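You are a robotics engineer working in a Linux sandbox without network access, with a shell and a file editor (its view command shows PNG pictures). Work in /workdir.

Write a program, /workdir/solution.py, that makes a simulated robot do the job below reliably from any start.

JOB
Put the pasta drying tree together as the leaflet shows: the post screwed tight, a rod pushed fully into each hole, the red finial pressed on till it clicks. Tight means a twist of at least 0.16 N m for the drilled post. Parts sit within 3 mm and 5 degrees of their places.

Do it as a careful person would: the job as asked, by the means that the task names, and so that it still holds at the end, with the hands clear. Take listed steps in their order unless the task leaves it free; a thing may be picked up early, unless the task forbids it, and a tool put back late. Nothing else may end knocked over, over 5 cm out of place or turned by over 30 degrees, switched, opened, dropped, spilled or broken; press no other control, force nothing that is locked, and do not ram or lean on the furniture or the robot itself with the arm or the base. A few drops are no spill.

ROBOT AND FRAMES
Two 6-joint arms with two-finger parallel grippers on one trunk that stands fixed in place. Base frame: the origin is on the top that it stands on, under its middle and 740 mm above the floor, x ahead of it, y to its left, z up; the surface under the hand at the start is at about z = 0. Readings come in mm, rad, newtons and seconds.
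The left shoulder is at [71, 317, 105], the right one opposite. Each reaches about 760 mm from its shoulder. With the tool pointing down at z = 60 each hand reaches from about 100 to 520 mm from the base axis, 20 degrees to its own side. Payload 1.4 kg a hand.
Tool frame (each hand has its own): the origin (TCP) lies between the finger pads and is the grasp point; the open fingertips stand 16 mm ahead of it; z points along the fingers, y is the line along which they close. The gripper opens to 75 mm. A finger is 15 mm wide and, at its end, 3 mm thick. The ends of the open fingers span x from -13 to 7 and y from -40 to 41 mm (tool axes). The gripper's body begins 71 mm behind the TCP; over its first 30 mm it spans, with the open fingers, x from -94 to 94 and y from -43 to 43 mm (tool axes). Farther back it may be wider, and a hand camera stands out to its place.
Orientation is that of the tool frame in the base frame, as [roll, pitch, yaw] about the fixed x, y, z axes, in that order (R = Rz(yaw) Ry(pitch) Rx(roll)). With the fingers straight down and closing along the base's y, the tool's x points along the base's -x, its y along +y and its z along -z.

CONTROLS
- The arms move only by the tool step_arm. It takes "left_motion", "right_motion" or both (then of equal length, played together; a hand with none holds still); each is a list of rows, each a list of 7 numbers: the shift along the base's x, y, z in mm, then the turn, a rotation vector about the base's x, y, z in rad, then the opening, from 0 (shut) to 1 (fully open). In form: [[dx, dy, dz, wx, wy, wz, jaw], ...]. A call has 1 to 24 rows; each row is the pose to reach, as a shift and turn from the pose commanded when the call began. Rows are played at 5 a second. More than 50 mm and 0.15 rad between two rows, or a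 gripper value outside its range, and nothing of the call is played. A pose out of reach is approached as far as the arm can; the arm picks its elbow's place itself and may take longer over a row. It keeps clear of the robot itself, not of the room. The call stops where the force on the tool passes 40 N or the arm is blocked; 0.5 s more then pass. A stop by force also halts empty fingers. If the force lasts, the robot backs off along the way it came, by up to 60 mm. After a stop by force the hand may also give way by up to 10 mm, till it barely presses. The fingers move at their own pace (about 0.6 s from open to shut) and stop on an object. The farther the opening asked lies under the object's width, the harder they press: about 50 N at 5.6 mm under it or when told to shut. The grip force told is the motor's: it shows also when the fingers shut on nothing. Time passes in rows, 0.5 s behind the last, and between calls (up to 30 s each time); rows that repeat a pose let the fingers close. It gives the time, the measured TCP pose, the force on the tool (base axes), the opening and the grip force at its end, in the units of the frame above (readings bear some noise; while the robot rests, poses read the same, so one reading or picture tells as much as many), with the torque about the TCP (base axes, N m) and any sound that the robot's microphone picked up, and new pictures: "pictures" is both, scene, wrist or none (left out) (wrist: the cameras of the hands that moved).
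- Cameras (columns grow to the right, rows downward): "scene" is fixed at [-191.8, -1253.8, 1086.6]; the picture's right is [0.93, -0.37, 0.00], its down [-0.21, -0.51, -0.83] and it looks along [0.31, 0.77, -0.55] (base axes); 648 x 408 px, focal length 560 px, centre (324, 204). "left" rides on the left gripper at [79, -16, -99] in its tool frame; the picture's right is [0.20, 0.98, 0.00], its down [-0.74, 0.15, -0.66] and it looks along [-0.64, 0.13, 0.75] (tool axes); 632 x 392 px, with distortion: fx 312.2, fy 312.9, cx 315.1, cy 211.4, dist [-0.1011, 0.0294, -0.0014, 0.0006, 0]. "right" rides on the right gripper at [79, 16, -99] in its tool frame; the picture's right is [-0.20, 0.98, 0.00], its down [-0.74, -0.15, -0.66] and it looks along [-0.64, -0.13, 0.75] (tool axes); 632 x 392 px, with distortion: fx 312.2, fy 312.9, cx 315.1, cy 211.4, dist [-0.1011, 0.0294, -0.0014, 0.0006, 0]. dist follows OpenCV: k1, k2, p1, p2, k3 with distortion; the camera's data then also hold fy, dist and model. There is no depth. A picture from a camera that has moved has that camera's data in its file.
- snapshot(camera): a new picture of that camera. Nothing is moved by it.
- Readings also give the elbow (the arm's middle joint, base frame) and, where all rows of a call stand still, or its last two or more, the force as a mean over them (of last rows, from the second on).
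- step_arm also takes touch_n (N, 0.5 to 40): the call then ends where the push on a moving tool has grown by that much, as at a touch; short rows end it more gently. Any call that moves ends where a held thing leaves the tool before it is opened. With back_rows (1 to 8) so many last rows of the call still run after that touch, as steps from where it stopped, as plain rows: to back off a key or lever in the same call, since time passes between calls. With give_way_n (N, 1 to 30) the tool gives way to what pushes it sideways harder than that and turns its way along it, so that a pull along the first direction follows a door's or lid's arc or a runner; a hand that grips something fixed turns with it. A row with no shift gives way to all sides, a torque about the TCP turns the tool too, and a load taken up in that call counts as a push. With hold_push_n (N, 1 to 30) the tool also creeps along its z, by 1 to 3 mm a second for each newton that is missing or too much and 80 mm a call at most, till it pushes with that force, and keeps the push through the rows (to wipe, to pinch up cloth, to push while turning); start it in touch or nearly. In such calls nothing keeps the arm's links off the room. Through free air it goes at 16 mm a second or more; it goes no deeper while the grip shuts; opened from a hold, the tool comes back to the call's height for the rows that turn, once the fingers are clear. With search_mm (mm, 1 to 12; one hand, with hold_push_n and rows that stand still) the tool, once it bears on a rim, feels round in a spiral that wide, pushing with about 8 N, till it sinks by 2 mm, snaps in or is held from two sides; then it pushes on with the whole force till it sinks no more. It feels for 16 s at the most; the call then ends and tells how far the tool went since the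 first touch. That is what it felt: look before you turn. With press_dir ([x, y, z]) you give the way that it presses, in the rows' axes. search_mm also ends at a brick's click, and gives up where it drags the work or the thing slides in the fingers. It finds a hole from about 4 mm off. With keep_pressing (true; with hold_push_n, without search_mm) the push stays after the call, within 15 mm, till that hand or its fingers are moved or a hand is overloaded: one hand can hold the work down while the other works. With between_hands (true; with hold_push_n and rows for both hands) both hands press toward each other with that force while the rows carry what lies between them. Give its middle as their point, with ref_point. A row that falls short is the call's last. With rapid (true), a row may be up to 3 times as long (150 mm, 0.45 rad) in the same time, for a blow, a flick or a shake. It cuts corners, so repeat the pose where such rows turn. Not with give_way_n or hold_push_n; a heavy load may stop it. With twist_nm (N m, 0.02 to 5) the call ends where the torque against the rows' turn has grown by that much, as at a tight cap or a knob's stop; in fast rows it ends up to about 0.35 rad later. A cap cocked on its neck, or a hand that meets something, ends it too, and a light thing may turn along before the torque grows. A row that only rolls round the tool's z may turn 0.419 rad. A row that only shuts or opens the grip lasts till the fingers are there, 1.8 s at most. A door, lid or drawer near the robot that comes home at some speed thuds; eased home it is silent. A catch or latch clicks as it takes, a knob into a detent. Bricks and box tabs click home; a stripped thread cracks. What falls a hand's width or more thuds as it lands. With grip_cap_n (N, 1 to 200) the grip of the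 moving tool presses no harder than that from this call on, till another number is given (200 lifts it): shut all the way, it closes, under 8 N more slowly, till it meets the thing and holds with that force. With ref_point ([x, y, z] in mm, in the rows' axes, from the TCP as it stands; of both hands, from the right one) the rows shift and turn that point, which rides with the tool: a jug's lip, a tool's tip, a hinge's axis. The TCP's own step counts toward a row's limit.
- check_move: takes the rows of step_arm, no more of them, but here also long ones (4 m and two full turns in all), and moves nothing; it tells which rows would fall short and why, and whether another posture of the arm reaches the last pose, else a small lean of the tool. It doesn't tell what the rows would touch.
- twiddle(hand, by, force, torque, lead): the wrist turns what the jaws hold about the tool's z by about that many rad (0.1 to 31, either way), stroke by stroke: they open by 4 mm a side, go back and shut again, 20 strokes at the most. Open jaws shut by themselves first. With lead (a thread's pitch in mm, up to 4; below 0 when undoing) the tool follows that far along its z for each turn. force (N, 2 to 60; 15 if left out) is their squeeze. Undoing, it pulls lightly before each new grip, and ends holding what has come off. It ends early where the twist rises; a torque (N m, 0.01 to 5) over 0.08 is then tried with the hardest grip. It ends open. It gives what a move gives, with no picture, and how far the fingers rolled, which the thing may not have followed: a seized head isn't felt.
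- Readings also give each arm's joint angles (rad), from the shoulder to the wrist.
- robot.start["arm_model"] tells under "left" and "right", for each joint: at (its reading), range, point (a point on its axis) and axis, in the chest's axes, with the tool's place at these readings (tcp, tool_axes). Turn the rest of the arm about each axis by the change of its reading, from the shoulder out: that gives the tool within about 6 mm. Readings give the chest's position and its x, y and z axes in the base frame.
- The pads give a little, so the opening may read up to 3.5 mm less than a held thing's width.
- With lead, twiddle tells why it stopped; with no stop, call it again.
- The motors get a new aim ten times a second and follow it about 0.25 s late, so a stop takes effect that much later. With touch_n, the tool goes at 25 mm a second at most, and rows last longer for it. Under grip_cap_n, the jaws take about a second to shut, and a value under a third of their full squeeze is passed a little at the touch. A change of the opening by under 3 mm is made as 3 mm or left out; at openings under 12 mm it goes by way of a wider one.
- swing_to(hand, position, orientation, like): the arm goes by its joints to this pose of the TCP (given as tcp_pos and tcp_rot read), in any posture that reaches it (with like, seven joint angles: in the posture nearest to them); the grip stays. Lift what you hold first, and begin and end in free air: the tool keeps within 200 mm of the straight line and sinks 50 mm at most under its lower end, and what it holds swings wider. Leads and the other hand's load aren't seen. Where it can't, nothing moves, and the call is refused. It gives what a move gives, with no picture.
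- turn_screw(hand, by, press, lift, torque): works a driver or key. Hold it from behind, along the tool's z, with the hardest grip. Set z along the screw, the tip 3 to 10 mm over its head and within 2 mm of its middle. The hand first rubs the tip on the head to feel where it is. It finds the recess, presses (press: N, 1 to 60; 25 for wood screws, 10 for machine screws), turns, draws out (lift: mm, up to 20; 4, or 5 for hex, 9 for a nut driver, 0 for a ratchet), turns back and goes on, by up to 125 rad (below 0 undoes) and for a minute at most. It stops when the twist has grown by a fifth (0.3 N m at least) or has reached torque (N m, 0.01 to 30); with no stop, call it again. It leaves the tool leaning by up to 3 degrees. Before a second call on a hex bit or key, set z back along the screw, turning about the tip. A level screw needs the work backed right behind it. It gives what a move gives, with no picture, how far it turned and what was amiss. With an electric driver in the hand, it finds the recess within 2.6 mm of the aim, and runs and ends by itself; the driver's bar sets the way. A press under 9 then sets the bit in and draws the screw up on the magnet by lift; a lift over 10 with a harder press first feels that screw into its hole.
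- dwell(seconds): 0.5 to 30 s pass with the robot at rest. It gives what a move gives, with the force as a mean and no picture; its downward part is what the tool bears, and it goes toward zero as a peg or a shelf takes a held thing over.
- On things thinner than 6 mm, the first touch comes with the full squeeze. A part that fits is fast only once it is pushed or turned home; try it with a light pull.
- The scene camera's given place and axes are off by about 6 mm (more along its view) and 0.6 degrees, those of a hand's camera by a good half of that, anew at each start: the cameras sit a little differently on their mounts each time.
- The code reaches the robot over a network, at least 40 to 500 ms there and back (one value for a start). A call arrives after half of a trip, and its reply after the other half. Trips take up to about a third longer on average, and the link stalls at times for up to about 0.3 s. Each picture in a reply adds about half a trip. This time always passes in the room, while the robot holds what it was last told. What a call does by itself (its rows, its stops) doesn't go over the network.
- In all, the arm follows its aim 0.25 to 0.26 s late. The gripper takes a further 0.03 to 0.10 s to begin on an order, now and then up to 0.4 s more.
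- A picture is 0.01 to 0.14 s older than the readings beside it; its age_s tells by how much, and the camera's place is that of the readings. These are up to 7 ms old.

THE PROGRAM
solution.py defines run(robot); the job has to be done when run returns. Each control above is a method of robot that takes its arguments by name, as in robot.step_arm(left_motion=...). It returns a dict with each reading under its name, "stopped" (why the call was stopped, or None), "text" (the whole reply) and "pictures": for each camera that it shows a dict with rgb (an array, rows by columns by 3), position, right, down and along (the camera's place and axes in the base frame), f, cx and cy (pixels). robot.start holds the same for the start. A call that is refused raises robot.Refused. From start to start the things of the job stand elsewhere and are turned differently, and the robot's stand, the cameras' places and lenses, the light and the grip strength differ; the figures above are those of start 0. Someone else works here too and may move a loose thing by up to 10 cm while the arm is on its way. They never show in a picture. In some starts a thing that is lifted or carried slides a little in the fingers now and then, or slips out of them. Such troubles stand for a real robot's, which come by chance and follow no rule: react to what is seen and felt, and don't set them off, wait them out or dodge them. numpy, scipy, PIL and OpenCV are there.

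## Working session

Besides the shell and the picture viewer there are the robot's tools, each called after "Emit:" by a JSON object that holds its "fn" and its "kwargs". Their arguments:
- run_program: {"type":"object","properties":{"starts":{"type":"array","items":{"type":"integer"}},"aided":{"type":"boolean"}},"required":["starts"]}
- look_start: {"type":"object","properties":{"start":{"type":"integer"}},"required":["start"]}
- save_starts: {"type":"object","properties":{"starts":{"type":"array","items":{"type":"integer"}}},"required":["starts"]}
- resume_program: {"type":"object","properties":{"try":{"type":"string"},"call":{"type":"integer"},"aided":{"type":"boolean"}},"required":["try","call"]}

Start 0 reads:
time: 0.0
left_tcp_pos: [221.0, 615.9, 109.9]
left_tcp_rot: [3.133, -0.002, -3.133]
left_force: [-0.1, 0.1, -0.1]
left_ft_torque: [0.02, 0.04, 0.0]
left_grip_width: 75.0
left_grip_force: 0.1
left_joint angles: [-0.993, 0.401, 0.0, 1.401, 1.332, 1.578, -0.984]
left_elbow: [127.1, 403.0, 348.1]
right_tcp_pos: [397.5, -295.6, 119.0]
right_tcp_rot: [3.133, -0.028, 3.136]
right_force: [-0.4, 0.9, -0.2]
right_ft_torque: [0.04, -0.02, -0.02]
right_grip_width: 75.0
right_grip_force: 0.0
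right_joint angles: [0.007, 0.456, 0.0, 1.29, 1.422, 1.562, 0.014]
right_elbow: [196.1, -299.0, 342.0]
chest position: [0.1, -0.0, 105.0]
chest axes: [[1.0, 0.0, 0.0], [0.0, 1.0, 0.0], [0.0, 0.0, 1.0]]
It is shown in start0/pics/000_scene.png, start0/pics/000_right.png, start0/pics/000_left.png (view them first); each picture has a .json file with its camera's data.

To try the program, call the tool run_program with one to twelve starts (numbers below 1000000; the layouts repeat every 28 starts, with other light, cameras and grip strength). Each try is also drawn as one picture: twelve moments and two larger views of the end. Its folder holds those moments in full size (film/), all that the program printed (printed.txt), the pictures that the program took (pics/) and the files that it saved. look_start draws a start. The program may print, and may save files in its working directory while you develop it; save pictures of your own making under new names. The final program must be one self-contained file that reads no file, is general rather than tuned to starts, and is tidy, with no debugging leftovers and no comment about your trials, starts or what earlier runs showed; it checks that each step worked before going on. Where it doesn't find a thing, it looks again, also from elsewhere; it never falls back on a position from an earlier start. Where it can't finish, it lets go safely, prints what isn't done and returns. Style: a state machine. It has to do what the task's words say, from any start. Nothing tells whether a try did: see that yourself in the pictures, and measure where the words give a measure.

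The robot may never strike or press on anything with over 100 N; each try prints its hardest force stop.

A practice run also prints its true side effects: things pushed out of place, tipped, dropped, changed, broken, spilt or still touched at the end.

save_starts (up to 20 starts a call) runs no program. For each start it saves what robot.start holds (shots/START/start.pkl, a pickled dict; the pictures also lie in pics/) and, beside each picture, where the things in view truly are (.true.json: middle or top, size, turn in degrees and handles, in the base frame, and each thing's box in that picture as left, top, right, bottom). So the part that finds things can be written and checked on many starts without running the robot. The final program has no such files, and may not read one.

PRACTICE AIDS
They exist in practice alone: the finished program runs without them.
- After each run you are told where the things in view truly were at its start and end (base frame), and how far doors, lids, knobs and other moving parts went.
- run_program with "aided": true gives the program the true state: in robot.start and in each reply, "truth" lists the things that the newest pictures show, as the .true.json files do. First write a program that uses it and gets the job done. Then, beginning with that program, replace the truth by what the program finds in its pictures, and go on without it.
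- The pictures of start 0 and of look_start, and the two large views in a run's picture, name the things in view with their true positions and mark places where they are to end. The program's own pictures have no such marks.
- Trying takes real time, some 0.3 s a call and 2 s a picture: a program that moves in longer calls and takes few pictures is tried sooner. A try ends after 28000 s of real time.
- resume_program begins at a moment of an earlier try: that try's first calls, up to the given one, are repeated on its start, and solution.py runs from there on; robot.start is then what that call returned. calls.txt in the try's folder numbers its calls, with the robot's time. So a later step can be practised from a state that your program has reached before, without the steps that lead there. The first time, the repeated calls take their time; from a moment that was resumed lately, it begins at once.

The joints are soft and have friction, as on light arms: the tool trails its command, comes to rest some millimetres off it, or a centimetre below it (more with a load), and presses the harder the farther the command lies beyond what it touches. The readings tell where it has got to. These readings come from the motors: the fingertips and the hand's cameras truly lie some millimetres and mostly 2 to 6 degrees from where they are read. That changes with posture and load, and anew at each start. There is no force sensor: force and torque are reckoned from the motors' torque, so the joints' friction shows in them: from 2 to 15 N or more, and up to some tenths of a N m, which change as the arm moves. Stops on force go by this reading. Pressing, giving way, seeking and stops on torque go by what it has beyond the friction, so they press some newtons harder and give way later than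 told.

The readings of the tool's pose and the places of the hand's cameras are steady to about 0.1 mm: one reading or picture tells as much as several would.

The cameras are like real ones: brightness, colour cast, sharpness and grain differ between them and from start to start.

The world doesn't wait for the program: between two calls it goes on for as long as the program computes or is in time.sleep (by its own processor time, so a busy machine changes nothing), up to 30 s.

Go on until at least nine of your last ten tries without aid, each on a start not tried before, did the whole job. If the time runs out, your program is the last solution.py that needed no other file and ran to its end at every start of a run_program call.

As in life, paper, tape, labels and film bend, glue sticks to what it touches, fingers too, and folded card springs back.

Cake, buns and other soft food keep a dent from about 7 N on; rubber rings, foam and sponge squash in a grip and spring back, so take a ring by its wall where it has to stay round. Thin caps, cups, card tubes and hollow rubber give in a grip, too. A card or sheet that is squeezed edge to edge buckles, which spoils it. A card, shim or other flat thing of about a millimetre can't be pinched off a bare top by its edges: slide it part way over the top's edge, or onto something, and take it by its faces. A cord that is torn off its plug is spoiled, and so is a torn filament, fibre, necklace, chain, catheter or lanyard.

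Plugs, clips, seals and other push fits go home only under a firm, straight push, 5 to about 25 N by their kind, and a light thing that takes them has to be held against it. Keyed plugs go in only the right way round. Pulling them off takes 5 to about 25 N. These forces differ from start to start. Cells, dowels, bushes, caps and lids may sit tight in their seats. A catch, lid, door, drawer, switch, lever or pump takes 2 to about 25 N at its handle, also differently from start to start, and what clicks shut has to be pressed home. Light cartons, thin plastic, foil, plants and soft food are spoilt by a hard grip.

```bash
cd /workdir; ls -laR . | head -50; cat start0/pics/*.json; nproc; free -g; python3 -V; pip list 2>/dev/null
```

```text
.:
total 16
drwxr-xr-x  4 agent agent 4096 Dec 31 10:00 .
drwxr-xr-x 22 root  root  4096 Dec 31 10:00 ..
drwxr-xr-x  2 agent agent 4096 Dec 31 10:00 pics
drwxr-xr-x  3 agent agent 4096 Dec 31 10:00 start0

./pics:
total 8
drwxr-xr-x 2 agent agent 4096 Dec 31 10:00 .
drwxr-xr-x 4 agent agent 4096 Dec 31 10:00 ..

./start0:
total 12
drwxr-xr-x 3 agent agent 4096 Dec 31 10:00 .
drwxr-xr-x 4 agent agent 4096 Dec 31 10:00 ..
drwxr-xr-x 2 agent agent 4096 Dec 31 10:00 pics

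./start0/pics:
total 1096
drwxr-xr-x 2 agent agent   4096 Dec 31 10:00 .
drwxr-xr-x 3 agent agent   4096 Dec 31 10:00 ..
-rw-r--r-- 1 agent agent    273 Jan  1  1970 000_left.json
-rw-r--r-- 1 agent agent 283161 Jan  1  1970 000_left.png
-rw-r--r-- 1 agent agent    275 Jan  1  1970 000_right.json
-rw-r--r-- 1 agent agent 368799 Jan  1  1970 000_right.png
-rw-r--r-- 1 agent agent    197 Jan  1  1970 000_scene.json
-rw-r--r-- 1 agent agent 442198 Jan  1  1970 000_scene.png
{"position": [143.0, 598.1, 208.2], "right": [-0.2099, 0.9776, 0.0112], "down": [0.7383, 0.151, 0.6574], "along": [0.6409, 0.1463, -0.7535], "f": 312.2, "cx": 315.1, "cy": 211.4, "fy": 312.9, "dist": [-0.1011, 0.0294, -0.0014, 0.0006, 0], "model": "radial", "age_s": 0.035}{"position": [321.5, -280.5, 221.1], "right": [0.2095, 0.9778, 0.0042], "down": [0.7549, -0.1645, 0.635], "along": [0.6216, -0.1298, -0.7725], "f": 312.2, "cx": 315.1, "cy": 211.4, "fy": 312.9, "dist": [-0.1011, 0.0294, -0.0014, 0.0006, 0], "model": "radial", "age_s": 0.033}{"position": [-191.8, -1253.8, 1086.6], "right": [0.9271, -0.3747, 0.0], "down": [-0.2075, -0.5134, -0.8327], "along": [0.312, 0.772, -0.5538], "f": 560.5, "cx": 324.0, "cy": 204.0, "age_s": 0.032}2
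               total        used        free      shared  buff/cache   available
Mem:               3           0           3           0           0           3
Swap:              0           0           0
Python 3.13.15
```

View /workdir/start0/pics/000_scene.png

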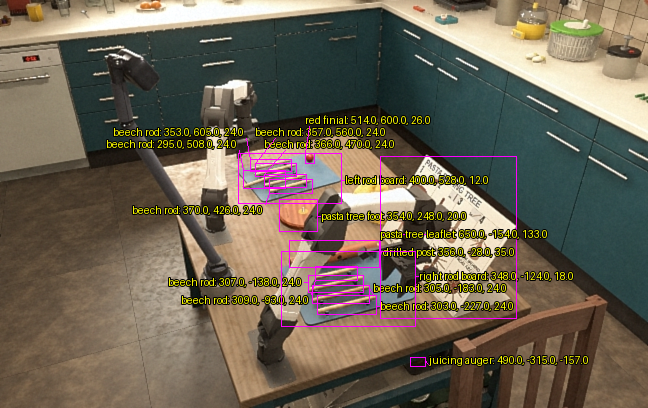

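View /workdir/start0/pics/000_right.png

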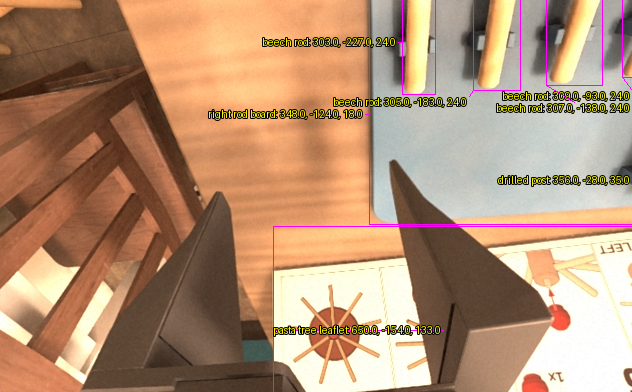

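View /workdir/start0/pics/000_left.png

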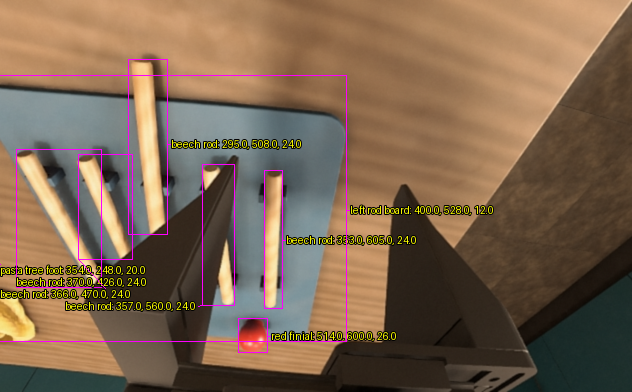

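Emit:
{"fn": "save_starts", "kwargs": {"starts": [0,1,2,3,4,5,6,7,8,9,10,11,12,13,14,15,16,17,18,19]}}

```text
shots/0: start.pkl, pics/000_scene.true.json, pics/000_right.true.json, pics/000_left.true.json
shots/1: start.pkl, pics/000_scene.true.json, pics/000_right.true.json, pics/000_left.true.json
shots/2: start.pkl, pics/000_scene.true.json, pics/000_right.true.json, pics/000_left.true.json
shots/3: start.pkl, pics/000_scene.true.json, pics/000_right.true.json, pics/000_left.true.json
shots/4: start.pkl, pics/000_scene.true.json, pics/000_right.true.json, pics/000_left.true.json
shots/5: start.pkl, pics/000_scene.true.json, pics/000_right.true.json, pics/000_left.true.json
shots/6: start.pkl, pics/000_scene.true.json, pics/000_right.true.json, pics/000_left.true.json
shots/7: start.pkl, pics/000_scene.true.json, pics/000_right.true.json, pics/000_left.true.json
shots/8: start.pkl, pics/000_scene.true.json, pics/000_right.true.json, pics/000_left.true.json
shots/9: start.pkl, pics/000_scene.true.json, pics/000_right.true.json, pics/000_left.true.json
shots/10: start.pkl, pics/000_scene.true.json, pics/000_right.true.json, pics/000_left.true.json
shots/11: start.pkl, pics/000_scene.true.json, pics/000_right.true.json, pics/000_left.true.json
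shots/12: start.pkl, pics/000_scene.true.json, pics/000_right.true.json, pics/000_left.true.json
shots/13: start.pkl, pics/000_scene.true.json, pics/000_right.true.json, pics/000_left.true.json
shots/14: start.pkl, pics/000_scene.true.json, pics/000_right.true.json, pics/000_left.true.json
shots/15: start.pkl, pics/000_scene.true.json, pics/000_right.true.json, pics/000_left.true.json
shots/16: start.pkl, pics/000_scene.true.json, pics/000_right.true.json, pics/000_left.true.json
shots/17: start.pkl, pics/000_scene.true.json, pics/000_right.true.json, pics/000_left.true.json
shots/18: start.pkl, pics/000_scene.true.json, pics/000_right.true.json, pics/000_left.true.json
shots/19: start.pkl, pics/000_scene.true.json, pics/000_right.true.json, pics/000_left.true.json
```

Emit:
{"fn": "save_starts", "kwargs": {"starts": [20,21,22,23,24,25,26,27]}}

```text
shots/20: start.pkl, pics/000_scene.true.json, pics/000_right.true.json, pics/000_left.true.json
shots/21: start.pkl, pics/000_scene.true.json, pics/000_right.true.json, pics/000_left.true.json
shots/22: start.pkl, pics/000_scene.true.json, pics/000_right.true.json, pics/000_left.true.json
shots/23: start.pkl, pics/000_scene.true.json, pics/000_right.true.json, pics/000_left.true.json
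shots/24: start.pkl, pics/000_scene.true.json, pics/000_right.true.json, pics/000_left.true.json
shots/25: start.pkl, pics/000_scene.true.json, pics/000_right.true.json, pics/000_left.true.json
shots/26: start.pkl, pics/000_scene.true.json, pics/000_right.true.json, pics/000_left.true.json
shots/27: start.pkl, pics/000_scene.true.json, pics/000_right.true.json, pics/000_left.true.json
```

Emit:
{"fn": "look_start", "kwargs": {"start": 1}}

```text
time: 0.0
left_tcp_pos: [202.8, 523.6, 112.2]
left_tcp_rot: [3.133, 0.002, -3.136]
left_force: [0.1, 0.1, 0.5]
left_ft_torque: [-0.02, 0.01, 0.0]
left_grip_width: 75.0
left_grip_force: 0.0
left_joint angles: [-0.873, 0.068, 0.0, 1.806, 1.26, 1.574, -0.867]
left_elbow: [84.1, 329.1, 368.1]
right_tcp_pos: [397.3, -295.5, 119.5]
right_tcp_rot: [3.135, -0.03, 3.136]
right_force: [-0.1, 0.5, -0.4]
right_ft_torque: [-0.05, -0.02, 0.0]
right_grip_width: 75.0
right_grip_force: 0.1
right_joint angles: [0.009, 0.457, 0.0, 1.288, 1.426, 1.564, 0.012]
right_elbow: [197.3, -299.0, 342.1]
chest position: [0.0, -0.0, 105.0]
chest axes: [[1.0, 0.0, 0.0], [0.0, 1.0, 0.0], [0.0, 0.0, 1.0]]
pictures: runs/003_start1/pics/000_scene.png, runs/003_start1/pics/000_right.png, runs/003_start1/pics/000_left.png
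```

```bash
cd /workdir; mkdir -p v; cat > mont.py <<'E'
import sys,cv2,numpy as np
def mont(ims,cols,out,scale=1.0,labels=None):
    ims=[cv2.imread(i) if isinstance(i,str) else i for i in ims]
    ims=[cv2.resize(i,None,fx=scale,fy=scale,interpolation=cv2.INTER_CUBIC if scale>1 else cv2.INTER_AREA) if scale!=1 else i.copy() for i in ims]
    h=max(i.shape[0] for i in ims);w=max(i.shape[1] for i in ims)
    rows=(len(ims)+cols-1)//cols
    M=np.zeros((rows*h,cols*w,3),np.uint8)
    for k,i in enumerate(ims):
        if i.ndim==2:i=cv2.cvtColor(i,cv2.COLOR_GRAY2BGR)
        if labels: cv2.putText(i,str(labels[k]),(4,16),0,0.55,(0,255,0),2)
        M[k//cols*h:k//cols*h+i.shape[0],k%cols*w:k%cols*w+i.shape[1]]=i
    cv2.imwrite(out,M)
if __name__=='__main__':
    mont(sys.argv[4:],int(sys.argv[2]),sys.argv[1],float(sys.argv[3]),[a.split('/')[-1][:-4] for a in sys.argv[4:]])
E
python3 -c "
from mont import *
import pickle,json
S=[pickle.load(open(f'shots/{i}/start.pkl','rb')) for i in range(28)]
mont([s['pictures']['scene']['rgb'][:,:,::-1] for s in S[:9]],3,'v/a.png',labels=list(range(9)))
mont([s['pictures']['right']['rgb'][::-1,::-1,::-1] for s in S[:9]],3,'v/b.png',labels=list(range(9)))
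mont([s['pictures']['left']['rgb'][::-1,::-1,::-1] for s in S[:9]],3,'v/c.png',labels=list(range(9)))
for i in range(28):
    T={}
    for c in ['scene','left','right']:
        for t in json.load(open(f'shots/{i}/pics/000_{c}.true.json'))['things']:
            T[(t['name'],tuple(t['centre']))]=t
    print(i,'L',S[i]['left_tcp_pos'],'R',S[i]['right_tcp_pos'],'cam',S[i]['pictures']['scene']['position'],S[i]['pictures']['scene']['f'],S[i]['pictures']['left']['f'],S[i]['pictures']['left']['rgb'].shape,'rods',sum(k[0]=='beech rod' for k in T))
    print('    ',' | '.join(f\"{t['name']} {[int(v) for v in t['centre']]} {t['yaw']:.0f}\" for k,t in T.items() if k[0]!='beech rod'))
"
```

```text
0 L [221.0, 615.9, 109.9] R [397.5, -295.6, 119.0] cam [ -191.8 -1253.8  1086.6] 560.5 312.2 (392, 632, 3) rods 9
     pasta tree foot [354, 248, 20] -102 | drilled post [356, -28, 35] -93 | red finial [514, 600, 26] -131 | right rod board [348, -124, 18] -93 | left rod board [400, 528, 12] -84 | pasta tree leaflet [650, -154, 133] -89 | juicing auger [490, -315, -157] -90
1 L [202.8, 523.6, 112.2] R [397.3, -295.5, 119.5] cam [ 54.3 651.2 996.2] 388.6 312.2 (392, 632, 3) rods 9
     pasta tree foot [341, 202, 20] -113 | drilled post [393, -29, 35] -90 | red finial [577, 451, 26] -4 | right rod board [390, -125, 18] -90 | left rod board [438, 520, 12] -99 | pasta tree leaflet [675, -166, 133] -91
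2 L [396.5, 294.7, 113.6] R [397.6, -296.3, 119.5] cam [-359.1  895.4  830.4] 560.5 312.2 (392, 632, 3) rods 9Traceback (most recent call last):
  File "<string>", line 14, in <module>
    print('    ',' | '.join(f"{t['name']} {[int(v) for v in t['centre']]} {t['yaw']:.0f}" for k,t in T.items() if k[0]!='beech rod'))
                 ~~~~~~~~~~^^^^^^^^^^^^^^^^^^^^^^^^^^^^^^^^^^^^^^^^^^^^^^^^^^^^^^^^^^^^^^^^^^^^^^^^^^^^^^^^^^^^^^^^^^^^^^^^^^^^^^^^^
  File "<string>", line 14, in <genexpr>
    print('    ',' | '.join(f"{t['name']} {[int(v) for v in t['centre']]} {t['yaw']:.0f}" for k,t in T.items() if k[0]!='beech rod'))
                                                                           ~^^^^^^^
KeyError: 'yaw'
```

View /workdir/v/a.png

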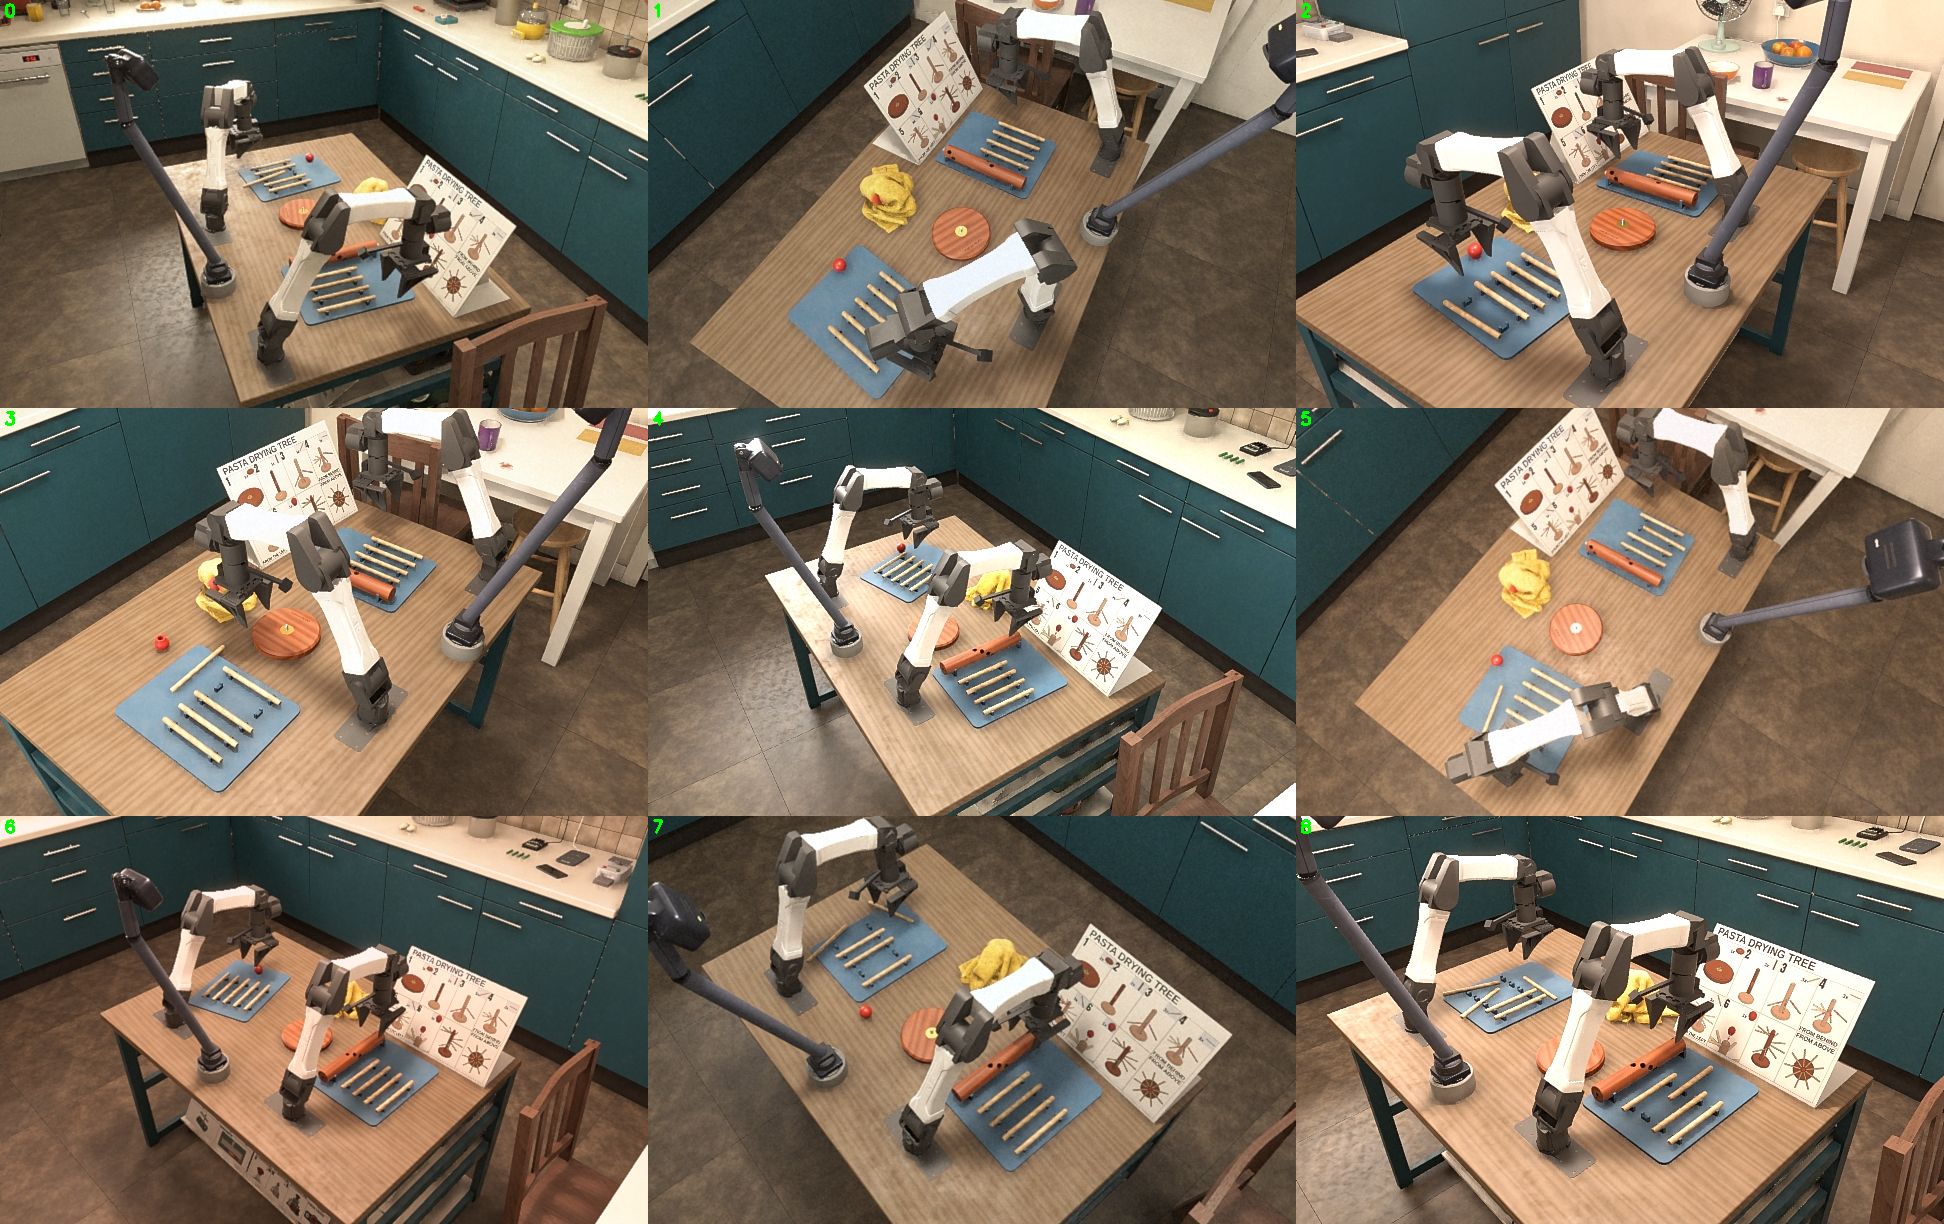

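View /workdir/v/b.png

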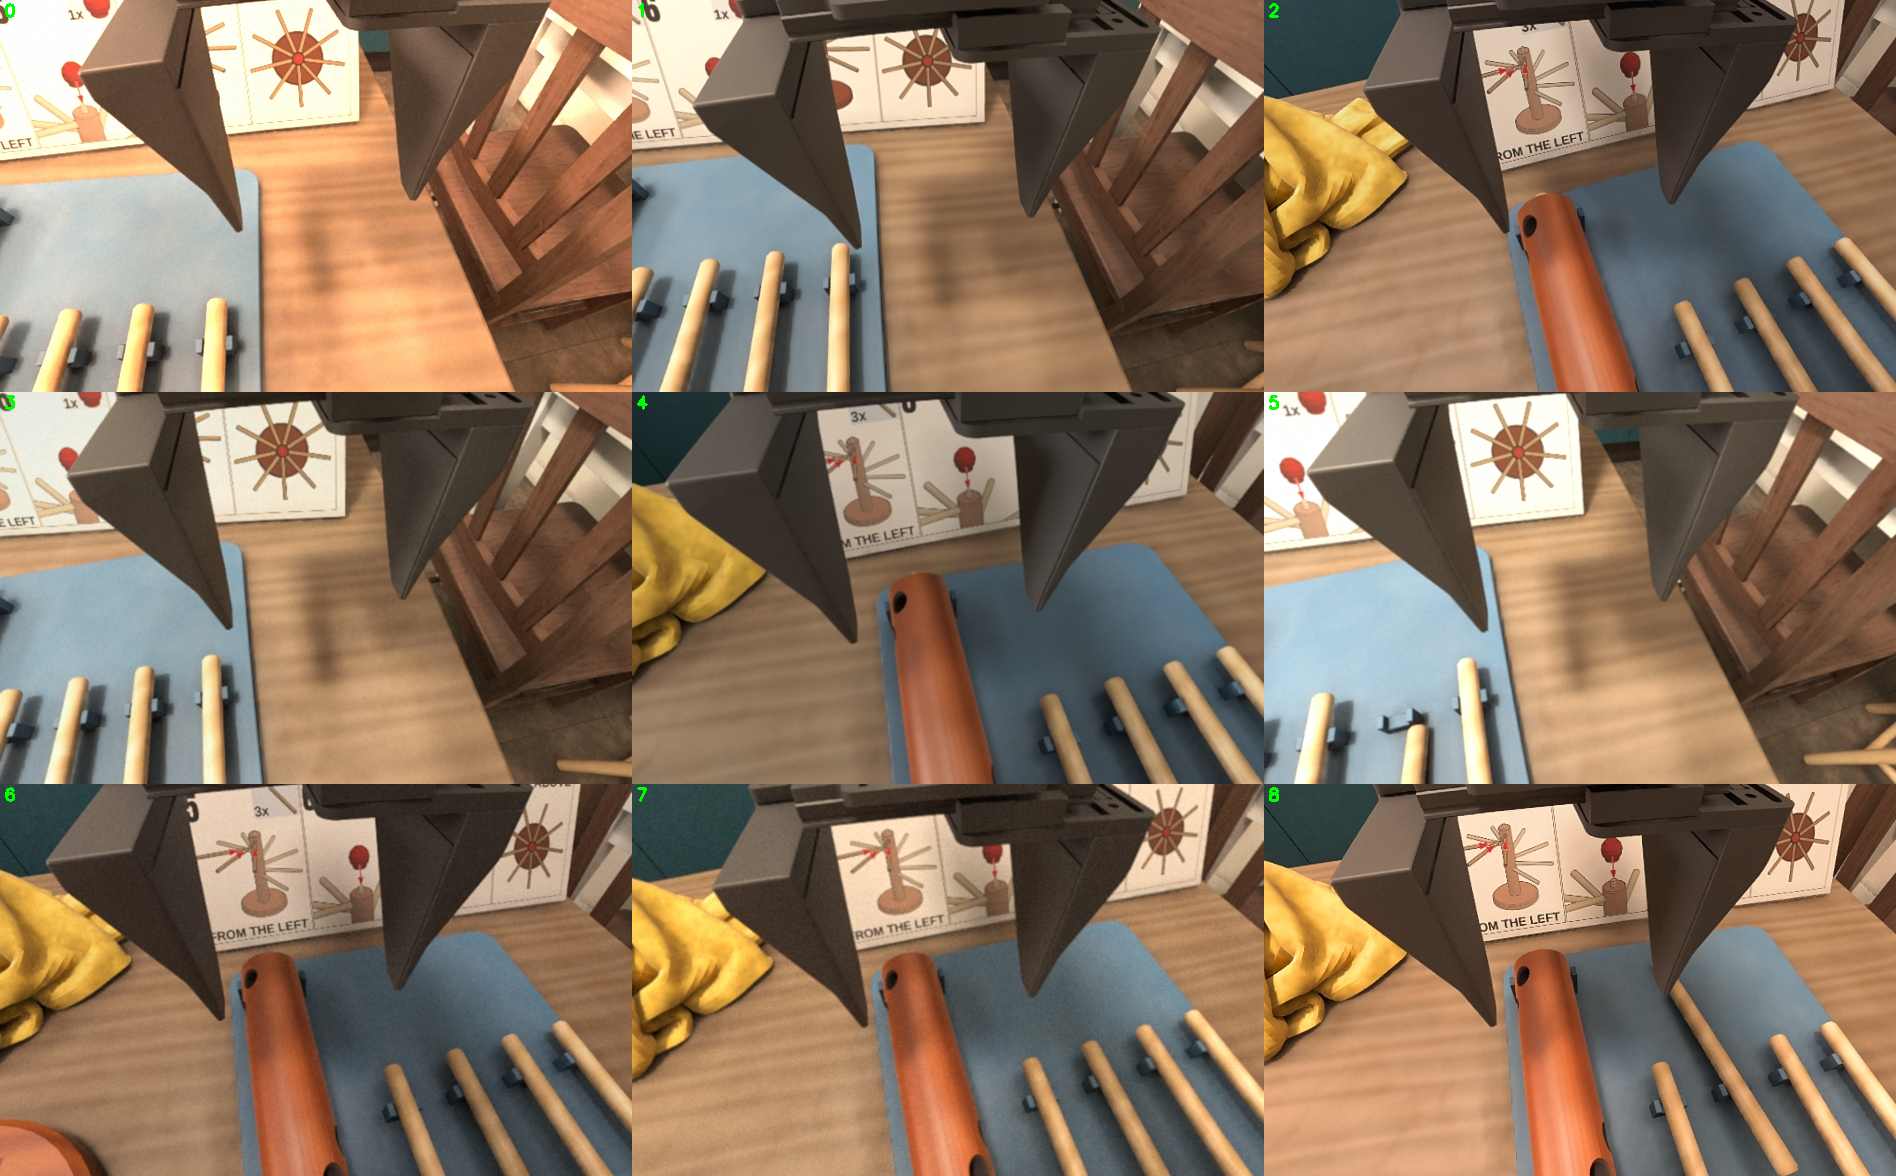

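```bash
cd /workdir; cat > lay.py <<'E'
import pickle,json
S=[pickle.load(open(f'shots/{i}/start.pkl','rb')) for i in range(28)]
def things(i):
    T={}
    for c in ['scene','left','right']:
        for t in json.load(open(f'shots/{i}/pics/000_{c}.true.json'))['things']:
            T[(t['name'],tuple(t.get('centre',t.get('top',[0,0,0]))))]=t
    return list(T.values())
if __name__=='__main__':
  for i in range(28):
    T=things(i)
    print(i,'L',[int(v) for v in S[i]['left_tcp_pos']],'R',[int(v) for v in S[i]['right_tcp_pos']],S[i]['right_tcp_rot'][2],'cam',S[i]['pictures']['scene']['position'].astype(int),S[i]['pictures']['scene']['f'],'rods',sum(t['name']=='beech rod' for t in T))
    print('    ',' | '.join(f"{t['name'].split()[-1]} {[int(v) for v in t.get('centre',t.get('top',[]))]} {t.get('yaw',0):.0f}" for t in T if t['name']!='beech rod' and t.get('centre',[0,0,-1])[2]>0 and abs(t['centre'][1])<800))
    print('     odd rods',[(t['centre'],t['yaw'],t['foot_top_z']) for t in T if t['name']=='beech rod' and t['foot_top_z']!=[17,31]])
E
python3 lay.py
```

```text
0 L [221, 615, 109] R [397, -295, 119] 3.136 cam [ -191 -1253  1086] 560.5 rods 9
     foot [354, 248, 20] -102 | post [356, -28, 35] -93 | finial [514, 600, 26] -131 | board [348, -124, 18] -93 | board [400, 528, 12] -84 | leaflet [650, -154, 133] -89
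     odd rods [([295.0, 508.0, 24.0], -178.0, [3.0, 44.0])]
1 L [202, 523, 112] R [397, -295, 119] 3.136 cam [ 54 651 996] 388.6 rods 9
     foot [341, 202, 20] -113 | post [393, -29, 35] -90 | finial [577, 451, 26] -4 | board [390, -125, 18] -90 | board [438, 520, 12] -99 | leaflet [675, -166, 133] -91
     odd rods []
2 L [396, 294, 113] R [397, -296, 119] -3.122 cam [-359  895  830] 560.5 rods 9
     foot [280, -91, 20] 175 | post [316, -278, 35] -88 | finial [513, 196, 26] 10 | board [378, 248, 12] -97 | board [315, -374, 18] -88 | leaflet [620, -430, 133] -88 | t-shirt [548, -51, 32] 0
     odd rods [([363.0, 357.0, 14.0], 177.0, [7.0, 21.0])]
3 L [396, 295, 108] R [397, -295, 120] 3.138 cam [-311  958  993] 560.5 rods 9
     foot [363, 230, 20] 2 | post [364, -25, 35] -88 | finial [578, 444, 18] -135 | board [364, -121, 18] -88 | t-shirt [598, 199, 32] 0 | board [351, 514, 12] -90 | leaflet [665, -150, 133] -96
     odd rods [([451.0, 445.0, 14.0], 92.0, [8.0, 20.0])]
4 L [394, 295, 113] R [397, -295, 119] 3.14 cam [ -399 -1328  1224] 560.5 rods 9
     foot [262, -96, 20] 104 | post [332, -283, 35] -91 | finial [402, 395, 26] -171 | board [385, 262, 12] -71 | board [326, -379, 18] -91 | leaflet [635, -400, 133] -89 | t-shirt [548, -51, 32] 0
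     odd rods []
5 L [235, 609, 110] R [398, -296, 119] -3.14 cam [  77  437 1120] 361.5 rods 9
     foot [366, 237, 20] 155 | post [368, -32, 35] -87 | finial [506, 452, 26] 78 | board [349, 510, 12] -85 | board [370, -126, 18] -87 | leaflet [671, -142, 133] -93
     odd rods [([423.0, 585.0, 14.0], 108.0, [8.0, 20.0]), ([303.0, -192.0, 22.0], -2.0, [7.0, 36.0])]
6 L [398, 294, 113] R [396, -295, 120] 3.14 cam [ -683 -1137  1214] 560.5 rods 9
     foot [320, -89, 20] 92 | post [343, -279, 35] -90 | finial [462, 325, 26] -25 | board [346, 294, 12] -72 | board [340, -375, 18] -90 | leaflet [630, -430, 133] -90 | t-shirt [548, -51, 32] 0
     odd rods []
7 L [395, 295, 112] R [397, -295, 119] -3.142 cam [-163 -747 1308] 560.5 rods 9
     foot [269, -92, 20] 44 | post [343, -279, 35] -90 | finial [174, 81, 18] 82 | board [340, 255, 12] -90 | board [340, -375, 18] -90 | leaflet [630, -430, 133] -90 | t-shirt [548, -51, 32] 0
     odd rods [([447.0, 343.0, 14.0], -70.0, [7.0, 21.0]), ([226.0, 361.0, 14.0], 15.0, [7.0, 21.0])]
8 L [396, 294, 113] R [397, -295, 119] 3.138 cam [ -404 -1008   853] 560.5 rods 9
     foot [263, -108, 20] 64 | post [343, -279, 35] -90 | board [340, 255, 12] -90 | board [340, -375, 18] -90 | leaflet [633, -411, 133] -90 | t-shirt [548, -51, 32] 0
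     odd rods [([408.0, 215.0, 14.0], 87.0, [7.0, 21.0]), ([239.0, 267.0, 14.0], 21.0, [7.0, 21.0]), ([263.0, 356.0, 14.0], -19.0, [7.0, 21.0]), ([392.0, -387.0, 21.0], -175.0, [7.0, 36.0])]
9 L [196, 525, 114] R [394, -295, 121] 3.138 cam [ -32 -944  896] 560.5 rods 9
     foot [299, 198, 20] 78 | post [346, -30, 35] -90 | finial [524, 403, 26] -53 | board [342, -125, 18] -90 | board [384, 503, 12] -88 | leaflet [630, -180, 133] -90
     odd rods [([290.0, 599.0, 14.0], 164.0, [8.0, 20.0])]
10 L [197, 525, 112] R [397, -295, 119] 3.138 cam [-334 -966 1372] 560.5 rods 9
     foot [391, 211, 20] -6 | post [357, -29, 35] -94 | finial [429, 696, 18] 147 | board [346, -124, 18] -94 | board [390, 505, 12] -90 | leaflet [662, -158, 133] -90
     odd rods [([340.0, 502.0, 20.0], -172.0, [8.0, 33.0]), ([496.0, 481.0, 14.0], 85.0, [7.0, 21.0])]
11 L [201, 522, 115] R [394, -296, 122] -3.133 cam [ -551 -1046  1068] 560.5 rods 9
     foot [361, 192, 20] -100 | post [373, -27, 35] -93 | finial [288, 327, 18] 8 | board [365, -123, 18] -93 | board [403, 512, 12] -90 | leaflet [661, -136, 133] -88
     odd rods [([400.0, 613.0, 14.0], -7.0, [7.0, 21.0])]
12 L [396, 294, 112] R [395, -295, 119] 3.14 cam [-575 1251 1328] 560.5 rods 9
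     foot [250, 204, 20] 43 | post [299, -21, 35] -92 | finial [285, 665, 26] -153 | t-shirt [498, 199, 32] 0 | board [292, -117, 18] -92 | leaflet [575, -134, 133] -90 | board [309, 540, 12] -66
     odd rods []
13 L [392, 295, 114] R [397, -295, 119] 3.14 cam [  28 -625 1016] 427.5 rods 9
     foot [325, -129, 20] 3 | post [393, -329, 35] -90 | finial [517, 270, 26] -105 | board [395, 247, 12] -75 | board [390, -425, 18] -90 | t-shirt [598, -101, 32] 0 | leaflet [694, -464, 133] -90
     odd rods []
14 L [397, 295, 112] R [397, -295, 119] 3.138 cam [-424 1051 1592] 560.5 rods 9
     foot [262, 214, 20] -2 | post [288, -31, 35] -87 | finial [202, 682, 18] -51 | t-shirt [498, 199, 32] 0 | leaflet [582, -159, 133] -91 | board [289, -126, 18] -87 | board [290, 505, 12] -90
     odd rods [([360.0, 569.0, 14.0], 87.0, [8.0, 20.0]), ([317.0, -79.0, 14.0], 2.0, [7.0, 21.0])]
15 L [197, 524, 112] R [397, -296, 119] -3.126 cam [ 17 730 906] 416.8 rods 9
     foot [315, 227, 20] -130 | post [393, -29, 35] -90 | finial [592, 435, 26] -157 | board [390, -125, 18] -90 | board [457, 499, 12] -92 | leaflet [679, -177, 133] -88
     odd rods []
16 L [397, 295, 105] R [395, -295, 120] -3.141 cam [-168 -795  698] 513.7 rods 9
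     foot [302, -85, 20] -51 | post [344, -271, 35] -91 | board [311, 240, 12] -99 | board [338, -367, 18] -91 | leaflet [629, -413, 133] -90 | t-shirt [548, -51, 32] 0
     odd rods [([414.0, 327.0, 14.0], 85.0, [7.0, 21.0]), ([396.0, -429.0, 21.0], -2.0, [7.0, 35.0])]
17 L [199, 524, 125] R [395, -295, 124] 3.136 cam [-397 -648 1469] 560.5 rods 9
     foot [317, 214, 20] 60 | post [367, -31, 35] -89 | finial [693, 400, 18] 18 | board [365, -127, 18] -89 | board [450, 502, 12] -96 | leaflet [681, -146, 133] -90
     odd rods []
18 L [219, 617, 110] R [396, -295, 119] 3.138 cam [-547  925 1046] 560.5 rods 9
     foot [307, 210, 20] 8 | post [296, -21, 35] -90 | finial [380, 686, 18] -111 | board [323, 498, 12] -92 | board [293, -116, 18] -90 | leaflet [618, -159, 133] -84
     odd rods [([427.0, 510.0, 14.0], 77.0, [7.0, 21.0])]
19 L [398, 295, 112] R [395, -296, 125] -3.124 cam [-369  789  781] 560.5 rods 9
     foot [334, 206, 20] -97 | post [343, -81, 35] -103 | finial [371, 691, 18] -21 | board [319, -173, 18] -103 | board [344, 459, 12] -87 | t-shirt [548, 149, 32] 0 | leaflet [638, -223, 133] -89
     odd rods []
20 L [396, 295, 113] R [397, -295, 119] 3.138 cam [-214 -656  843] 511.3 rods 9
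     foot [364, -129, 20] -65 | post [393, -329, 35] -90 | finial [547, 144, 26] 55 | board [404, 233, 12] -99 | board [390, -425, 18] -90 | t-shirt [598, -101, 32] 0 | leaflet [681, -465, 133] -89
     odd rods [([471.0, 146.0, 14.0], -89.0, [7.0, 21.0]), ([473.0, 303.0, 14.0], 140.0, [7.0, 21.0])]
21 L [197, 524, 112] R [398, -295, 119] 3.134 cam [-683 1202 1168] 560.5 rods 9
     foot [356, 192, 20] -101 | post [321, -29, 35] -85 | finial [610, 410, 18] 165 | board [347, 520, 12] -99 | board [326, -125, 18] -85 | leaflet [659, -175, 133] -88
     odd rods [([458.0, 564.0, 14.0], -93.0, [8.0, 20.0])]
22 L [397, 295, 112] R [396, -295, 119] 3.14 cam [-287 -685  672] 524.5 rods 9
     foot [336, -71, 20] -97 | post [377, -228, 35] -91 | finial [519, 287, 26] -174 | board [401, 320, 12] -87 | board [372, -323, 18] -91 | leaflet [677, -378, 133] -89 | t-shirt [598, -1, 32] 0
     odd rods [([492.0, 405.0, 14.0], 79.0, [7.0, 21.0])]
23 L [396, 295, 111] R [398, -295, 118] 3.14 cam [-229 1170 1492] 560.5 rods 9
     foot [316, 214, 20] -115 | post [366, -23, 35] -88 | finial [284, 363, 18] -91 | board [365, -118, 18] -88 | t-shirt [598, 199, 32] 0 | board [377, 530, 12] -82 | leaflet [675, -151, 133] -92
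     odd rods [([385.0, -71.0, 14.0], -3.0, [7.0, 21.0])]
24 L [223, 615, 109] R [397, -295, 119] -3.142 cam [-505 -831 1370] 560.5 rods 9
     foot [321, 245, 20] 102 | post [391, -29, 35] -90 | finial [600, 427, 18] 93 | board [385, 553, 12] -88 | board [388, -125, 18] -90 | leaflet [680, -180, 133] -90
     odd rods [([471.0, 598.0, 14.0], -89.0, [7.0, 21.0]), ([441.0, -181.0, 21.0], 7.0, [8.0, 35.0])]
25 L [189, 527, 114] R [396, -295, 119] 3.138 cam [ -62  898 1232] 537.5 rods 9
     foot [334, 225, 20] 152 | post [351, -25, 35] -90 | finial [557, 469, 26] 139 | board [346, -121, 18] -90 | board [437, 522, 12] -96 | leaflet [681, -136, 133] -91
     odd rods []
26 L [198, 519, 130] R [399, -295, 126] -3.131 cam [-126 -906 1496] 560.5 rods 9
     foot [368, 217, 20] -135 | post [400, -39, 35] -93 | finial [539, 405, 26] 121 | board [391, -133, 18] -93 | board [402, 506, 12] -94 | leaflet [692, -159, 133] -91
     odd rods [([456.0, 610.0, 14.0], 4.0, [7.0, 21.0]), ([312.0, -233.0, 22.0], 178.0, [7.0, 37.0])]
27 L [395, 295, 113] R [398, -295, 119] -3.141 cam [-115 -731  845] 519.4 rods 9
     foot [332, -91, 20] 83 | post [305, -279, 35] -92 | finial [470, 157, 26] 18 | board [356, 250, 12] -90 | board [298, -375, 18] -92 | leaflet [600, -399, 133] -87 | t-shirt [548, -51, 32] 0
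     odd rods [([270.0, 359.0, 14.0], 179.0, [8.0, 20.0])]
```

```bash
cd /workdir; mkdir -p dev; cat > dev/x0.py <<'E'
import numpy as np, pickle, cv2, time
from scipy.spatial.transform import Rotation as Rot
def rv(v): return Rot.from_rotvec(v).as_matrix()
def rpy(v): return Rot.from_euler('xyz',v).as_matrix()
DOWN=np.diag([-1.,1,-1])
LOG=[]
class Arm:
    def __init__(s,robot,h):
        s.r=robot;s.h=h
        s.p=np.array(robot.start[h+'_tcp_pos']);s.R=rpy(robot.start[h+'_tcp_rot']);s.j=1
    def go(s,p=None,R=None,j=None,pics='wrist',**k):
        p=s.p if p is None else np.array(p,float);R=s.R if R is None else R
        if j is not None:s.j=j
        d=p-s.p;w=Rot.from_matrix(R@s.R.T).as_rotvec()
        n=int(max(np.linalg.norm(d)/35,np.linalg.norm(w)/0.12))+1
        rows=[[*map(float,d*i/n),*map(float,w*i/n),s.j] for i in list(range(1,n+1))+[n,n]]
        r=s.r.step_arm(**{s.h+'_motion':rows},pictures=pics,**k)
        s.p=p;s.R=R;LOG.append(r)
        print(s.h,'cmd',p,'read',r[s.h+'_tcp_pos'],'roterr',np.degrees(Rot.from_matrix(rpy(r[s.h+'_tcp_rot'])@R.T).as_rotvec()).round(1),r[s.h+'_force'],r['stopped'])
        return r
E
cp dev/x0.py solution.py; cat >> solution.py <<'E'
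def run(robot):
    print([a for a in dir(robot) if not a.startswith('_')])
    LOG.append(robot.start)
    L=Arm(robot,'left');R=Arm(robot,'right')
    def ori(yaw,pitch): return rv([0,0,np.radians(yaw)])@rv([0,-np.radians(pitch),0])@DOWN
    try:
        r=R.go([400,-250,250],ori(10,20)); print(r['text']); print(r.keys()); print(r.get('truth'))
        R.go([450,-180,300],ori(10,40))
        R.go([530,-80,290],ori(10,40))
        R.go([530,-200,290],ori(10,40))
        R.go([530,-300,290],ori(10,40))
        R.go([530,-300,170],ori(10,35))
        R.go([530,-200,170],ori(10,35))
        R.go([530,-80,170],ori(10,35))
        R.go([450,-30,150],ori(10,0))
        R.go([350,-30,150],ori(10,0))
        R.go([250,-30,120],ori(10,0))
        R.go([170,-30,100],ori(10,20))
        R.go([330,-130,250],ori(10,-15),pics='both')
        L.go([250,450,200],ori(-10,0))
        L.go([350,200,150],ori(-10,0))
        L.go([340,200,90],ori(-10,0))
        L.go([340,200,110],ori(-10,35))
        L.go([400,450,200],ori(-10,0))
        L.go([577,451,80],ori(0,20))
        L.go([400,451,200],ori(0,-15),j=0)
        L.go(j=0.16)
        L.go(j=0.56)
    finally:
        pickle.dump(LOG,open('log.pkl','wb'))
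E
```

```text
(no output)
```

Emit:
{"fn": "run_program", "kwargs": {"starts": [1], "aided": true}}

```text
start 1: the program ran to its end; ended at 40 s after 22 calls; force stops 0; side effects: none; picture: runs/004_start1/film.png
truly, at the start (base frame, mm): pasta tree foot middle [341.0, 202.0, 20.0], turned -113.0 degrees; beech rod middle [384.0, 428.0, 24.0], turned -9.0 degrees; beech rod middle [391.0, 473.0, 24.0], turned -9.0 degrees; beech rod middle [397.0, 517.0, 24.0], turned -9.0 degrees; beech rod middle [404.0, 562.0, 24.0], turned -9.0 degrees; beech rod middle [411.0, 606.0, 24.0], turned -9.0 degrees; beech rod middle [350.0, -96.0, 24.0], turned 0.0 degrees; beech rod middle [350.0, -141.0, 24.0], turned 0.0 degrees; beech rod middle [350.0, -186.0, 24.0], turned 0.0 degrees; beech rod middle [350.0, -231.0, 24.0], turned 0.0 degrees; drilled post middle [393.0, -29.0, 35.0], turned -90.0 degrees; red finial middle [577.0, 451.0, 26.0], turned -4.0 degrees; right rod board middle [390.0, -125.0, 18.0], turned -90.0 degrees; left rod board middle [438.0, 520.0, 12.0], turned -99.0 degrees; pasta tree leaflet middle [675.0, -166.0, 133.0], turned -91.0 degrees
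truly, at the end (base frame, mm): pasta tree foot middle [341.0, 202.0, 20.0], turned -113.0 degrees; beech rod middle [384.0, 428.0, 24.0], turned -9.0 degrees; beech rod middle [391.0, 473.0, 24.0], turned -9.0 degrees; beech rod middle [397.0, 517.0, 24.0], turned -9.0 degrees; beech rod middle [404.0, 562.0, 24.0], turned -9.0 degrees; beech rod middle [411.0, 606.0, 24.0], turned -9.0 degrees; beech rod middle [350.0, -96.0, 24.0], turned 0.0 degrees; beech rod middle [350.0, -141.0, 24.0], turned 0.0 degrees; beech rod middle [350.0, -186.0, 24.0], turned 0.0 degrees; beech rod middle [350.0, -231.0, 24.0], turned 0.0 degrees; drilled post middle [393.0, -29.0, 35.0], turned -90.0 degrees; red finial middle [577.0, 451.0, 26.0], turned -4.0 degrees; left rod board middle [438.0, 520.0, 12.0], turned -99.0 degrees; right rod board middle [390.0, -125.0, 18.0], turned -90.0 degrees; yellow t-shirt middle [598.0, 199.0, 32.0], its own corners (two of the hem, then the upper outer ends) [[519.0, 195.0, 1.0], [591.0, 203.0, 1.0], [647.0, 101.0, 1.0], [543.0, 276.0, 1.0]], the middle of its top edge [682.0, 177.0, 5.0], 21% lying open; pasta tree leaflet middle [675.0, -166.0, 133.0], turned -91.0 degrees
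, 24.0], 'yaw': -99.0, 'tilt': 0, 'foot_top_z': [0.0, 24.0]}, {'name': 'right rod board', 'centre': [390.0, -125.0, 18.0], 'size': [260.0, 330.0, 35.0], 'yaw': -90.0, 'tilt': 0, 'foot_top_z': [0.0, 35.0]}, {'name': 'pasta tree leaflet', 'centre': [675.0, -166.0, 133.0], 'size': [420.0, 193.0, 265.0], 'yaw': -91.0, 'tilt': 0, 'foot_top_z': [0.0, 265.0]}]
right cmd [ 450. -180.  300.] read [450.3, -181.0, 297.1] roterr [-0.2  0.7  0.5] [3.7, -0.1, 4.7] None
right cmd [530. -80. 290.] read [491.8, -129.0, 293.6] roterr [ 0.2 -0.4  0.4] [-3.1, -1.1, -2.8] None
right cmd [ 530. -200.  290.] read [492.0, -247.1, 288.4] roterr [-0.1  0.8 -0.5] [3.4, 1.1, 2.3] None
right cmd [ 530. -300.  290.] read [489.3, -347.6, 296.7] roterr [-0.1 -0.8 -0.5] [-4.8, 1.3, -5.0] None
right cmd [ 530. -300.  170.] read [491.8, -348.6, 171.3] roterr [ 0.4  0.6 -0.3] [4.5, -1.1, 1.7] None
right cmd [ 530. -200.  170.] read [490.5, -247.7, 170.0] roterr [-0.2  0.8  0.5] [2.3, -0.4, 0.7] None
right cmd [530. -80. 170.] read [490.2, -128.9, 176.4] roterr [ 0.1 -0.5  0.6] [-4.8, -2.1, -3.6] None
right cmd [450. -30. 150.] read [437.4, -97.8, 162.5] roterr [  2.2 -12.    0.3] [-6.5, -3.7, -4.8] None
right cmd [350. -30. 150.] read [337.2, -94.3, 156.6] roterr [  2.1 -10.5   0.4] [4.2, 2.0, 2.5] None
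right cmd [250. -30. 120.] read [236.3, -93.8, 128.7] roterr [  2.  -10.6   0.4] [3.1, 2.0, 2.0] None
right cmd [170. -30. 100.] read [156.4, -94.5, 110.0] roterr [  1.8 -10.7   0.5] [2.3, 2.0, 1.1] None
right cmd [ 330. -130.  250.] read [262.3, -162.4, 206.8] roterr [  4.1 -23.3  -0.4] [-4.1, -0.5, -3.8] None
left cmd [250. 450. 200.] read [238.6, 467.1, 175.7] roterr [-0.3  0.4  2.1] [0.7, 2.8, 0.1] None
left cmd [350. 200. 150.] read [336.3, 215.0, 130.2] roterr [-0.6  0.3  2. ] [-3.8, 2.1, -2.1] None
left cmd [340. 200.  90.] read [331.9, 214.2, 71.6] roterr [-0.7 -0.   2. ] [3.9, 0.8, 1.1] None
left cmd [340. 200. 110.] read [330.9, 214.6, 90.6] roterr [-1.3  0.4  1.8] [3.2, 0.5, 1.9] None
left cmd [400. 450. 200.] read [381.7, 432.7, 170.2] roterr [-0.6 -4.8  2.5] [-6.6, -2.4, -4.4] None
left cmd [577. 451.  80.] read [556.0, 440.2, 53.5] roterr [ 0.2 -3.9  2.1] [-7.3, -0.7, -1.3] None
left cmd [400. 451. 200.] read [452.5, 433.9, 115.3] roterr [  0.2 -18.1   2.5] [7.1, 2.3, 2.5] None
left cmd [400. 451. 200.] read [449.6, 433.9, 117.4] roterr [ -0.  -17.5   2.1] [0.3, -0.8, -0.8] None
left cmd [400. 451. 200.] read [450.3, 434.6, 117.0] roterr [  0.3 -17.7   2.1] [6.8, 2.1, 1.6] None
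```

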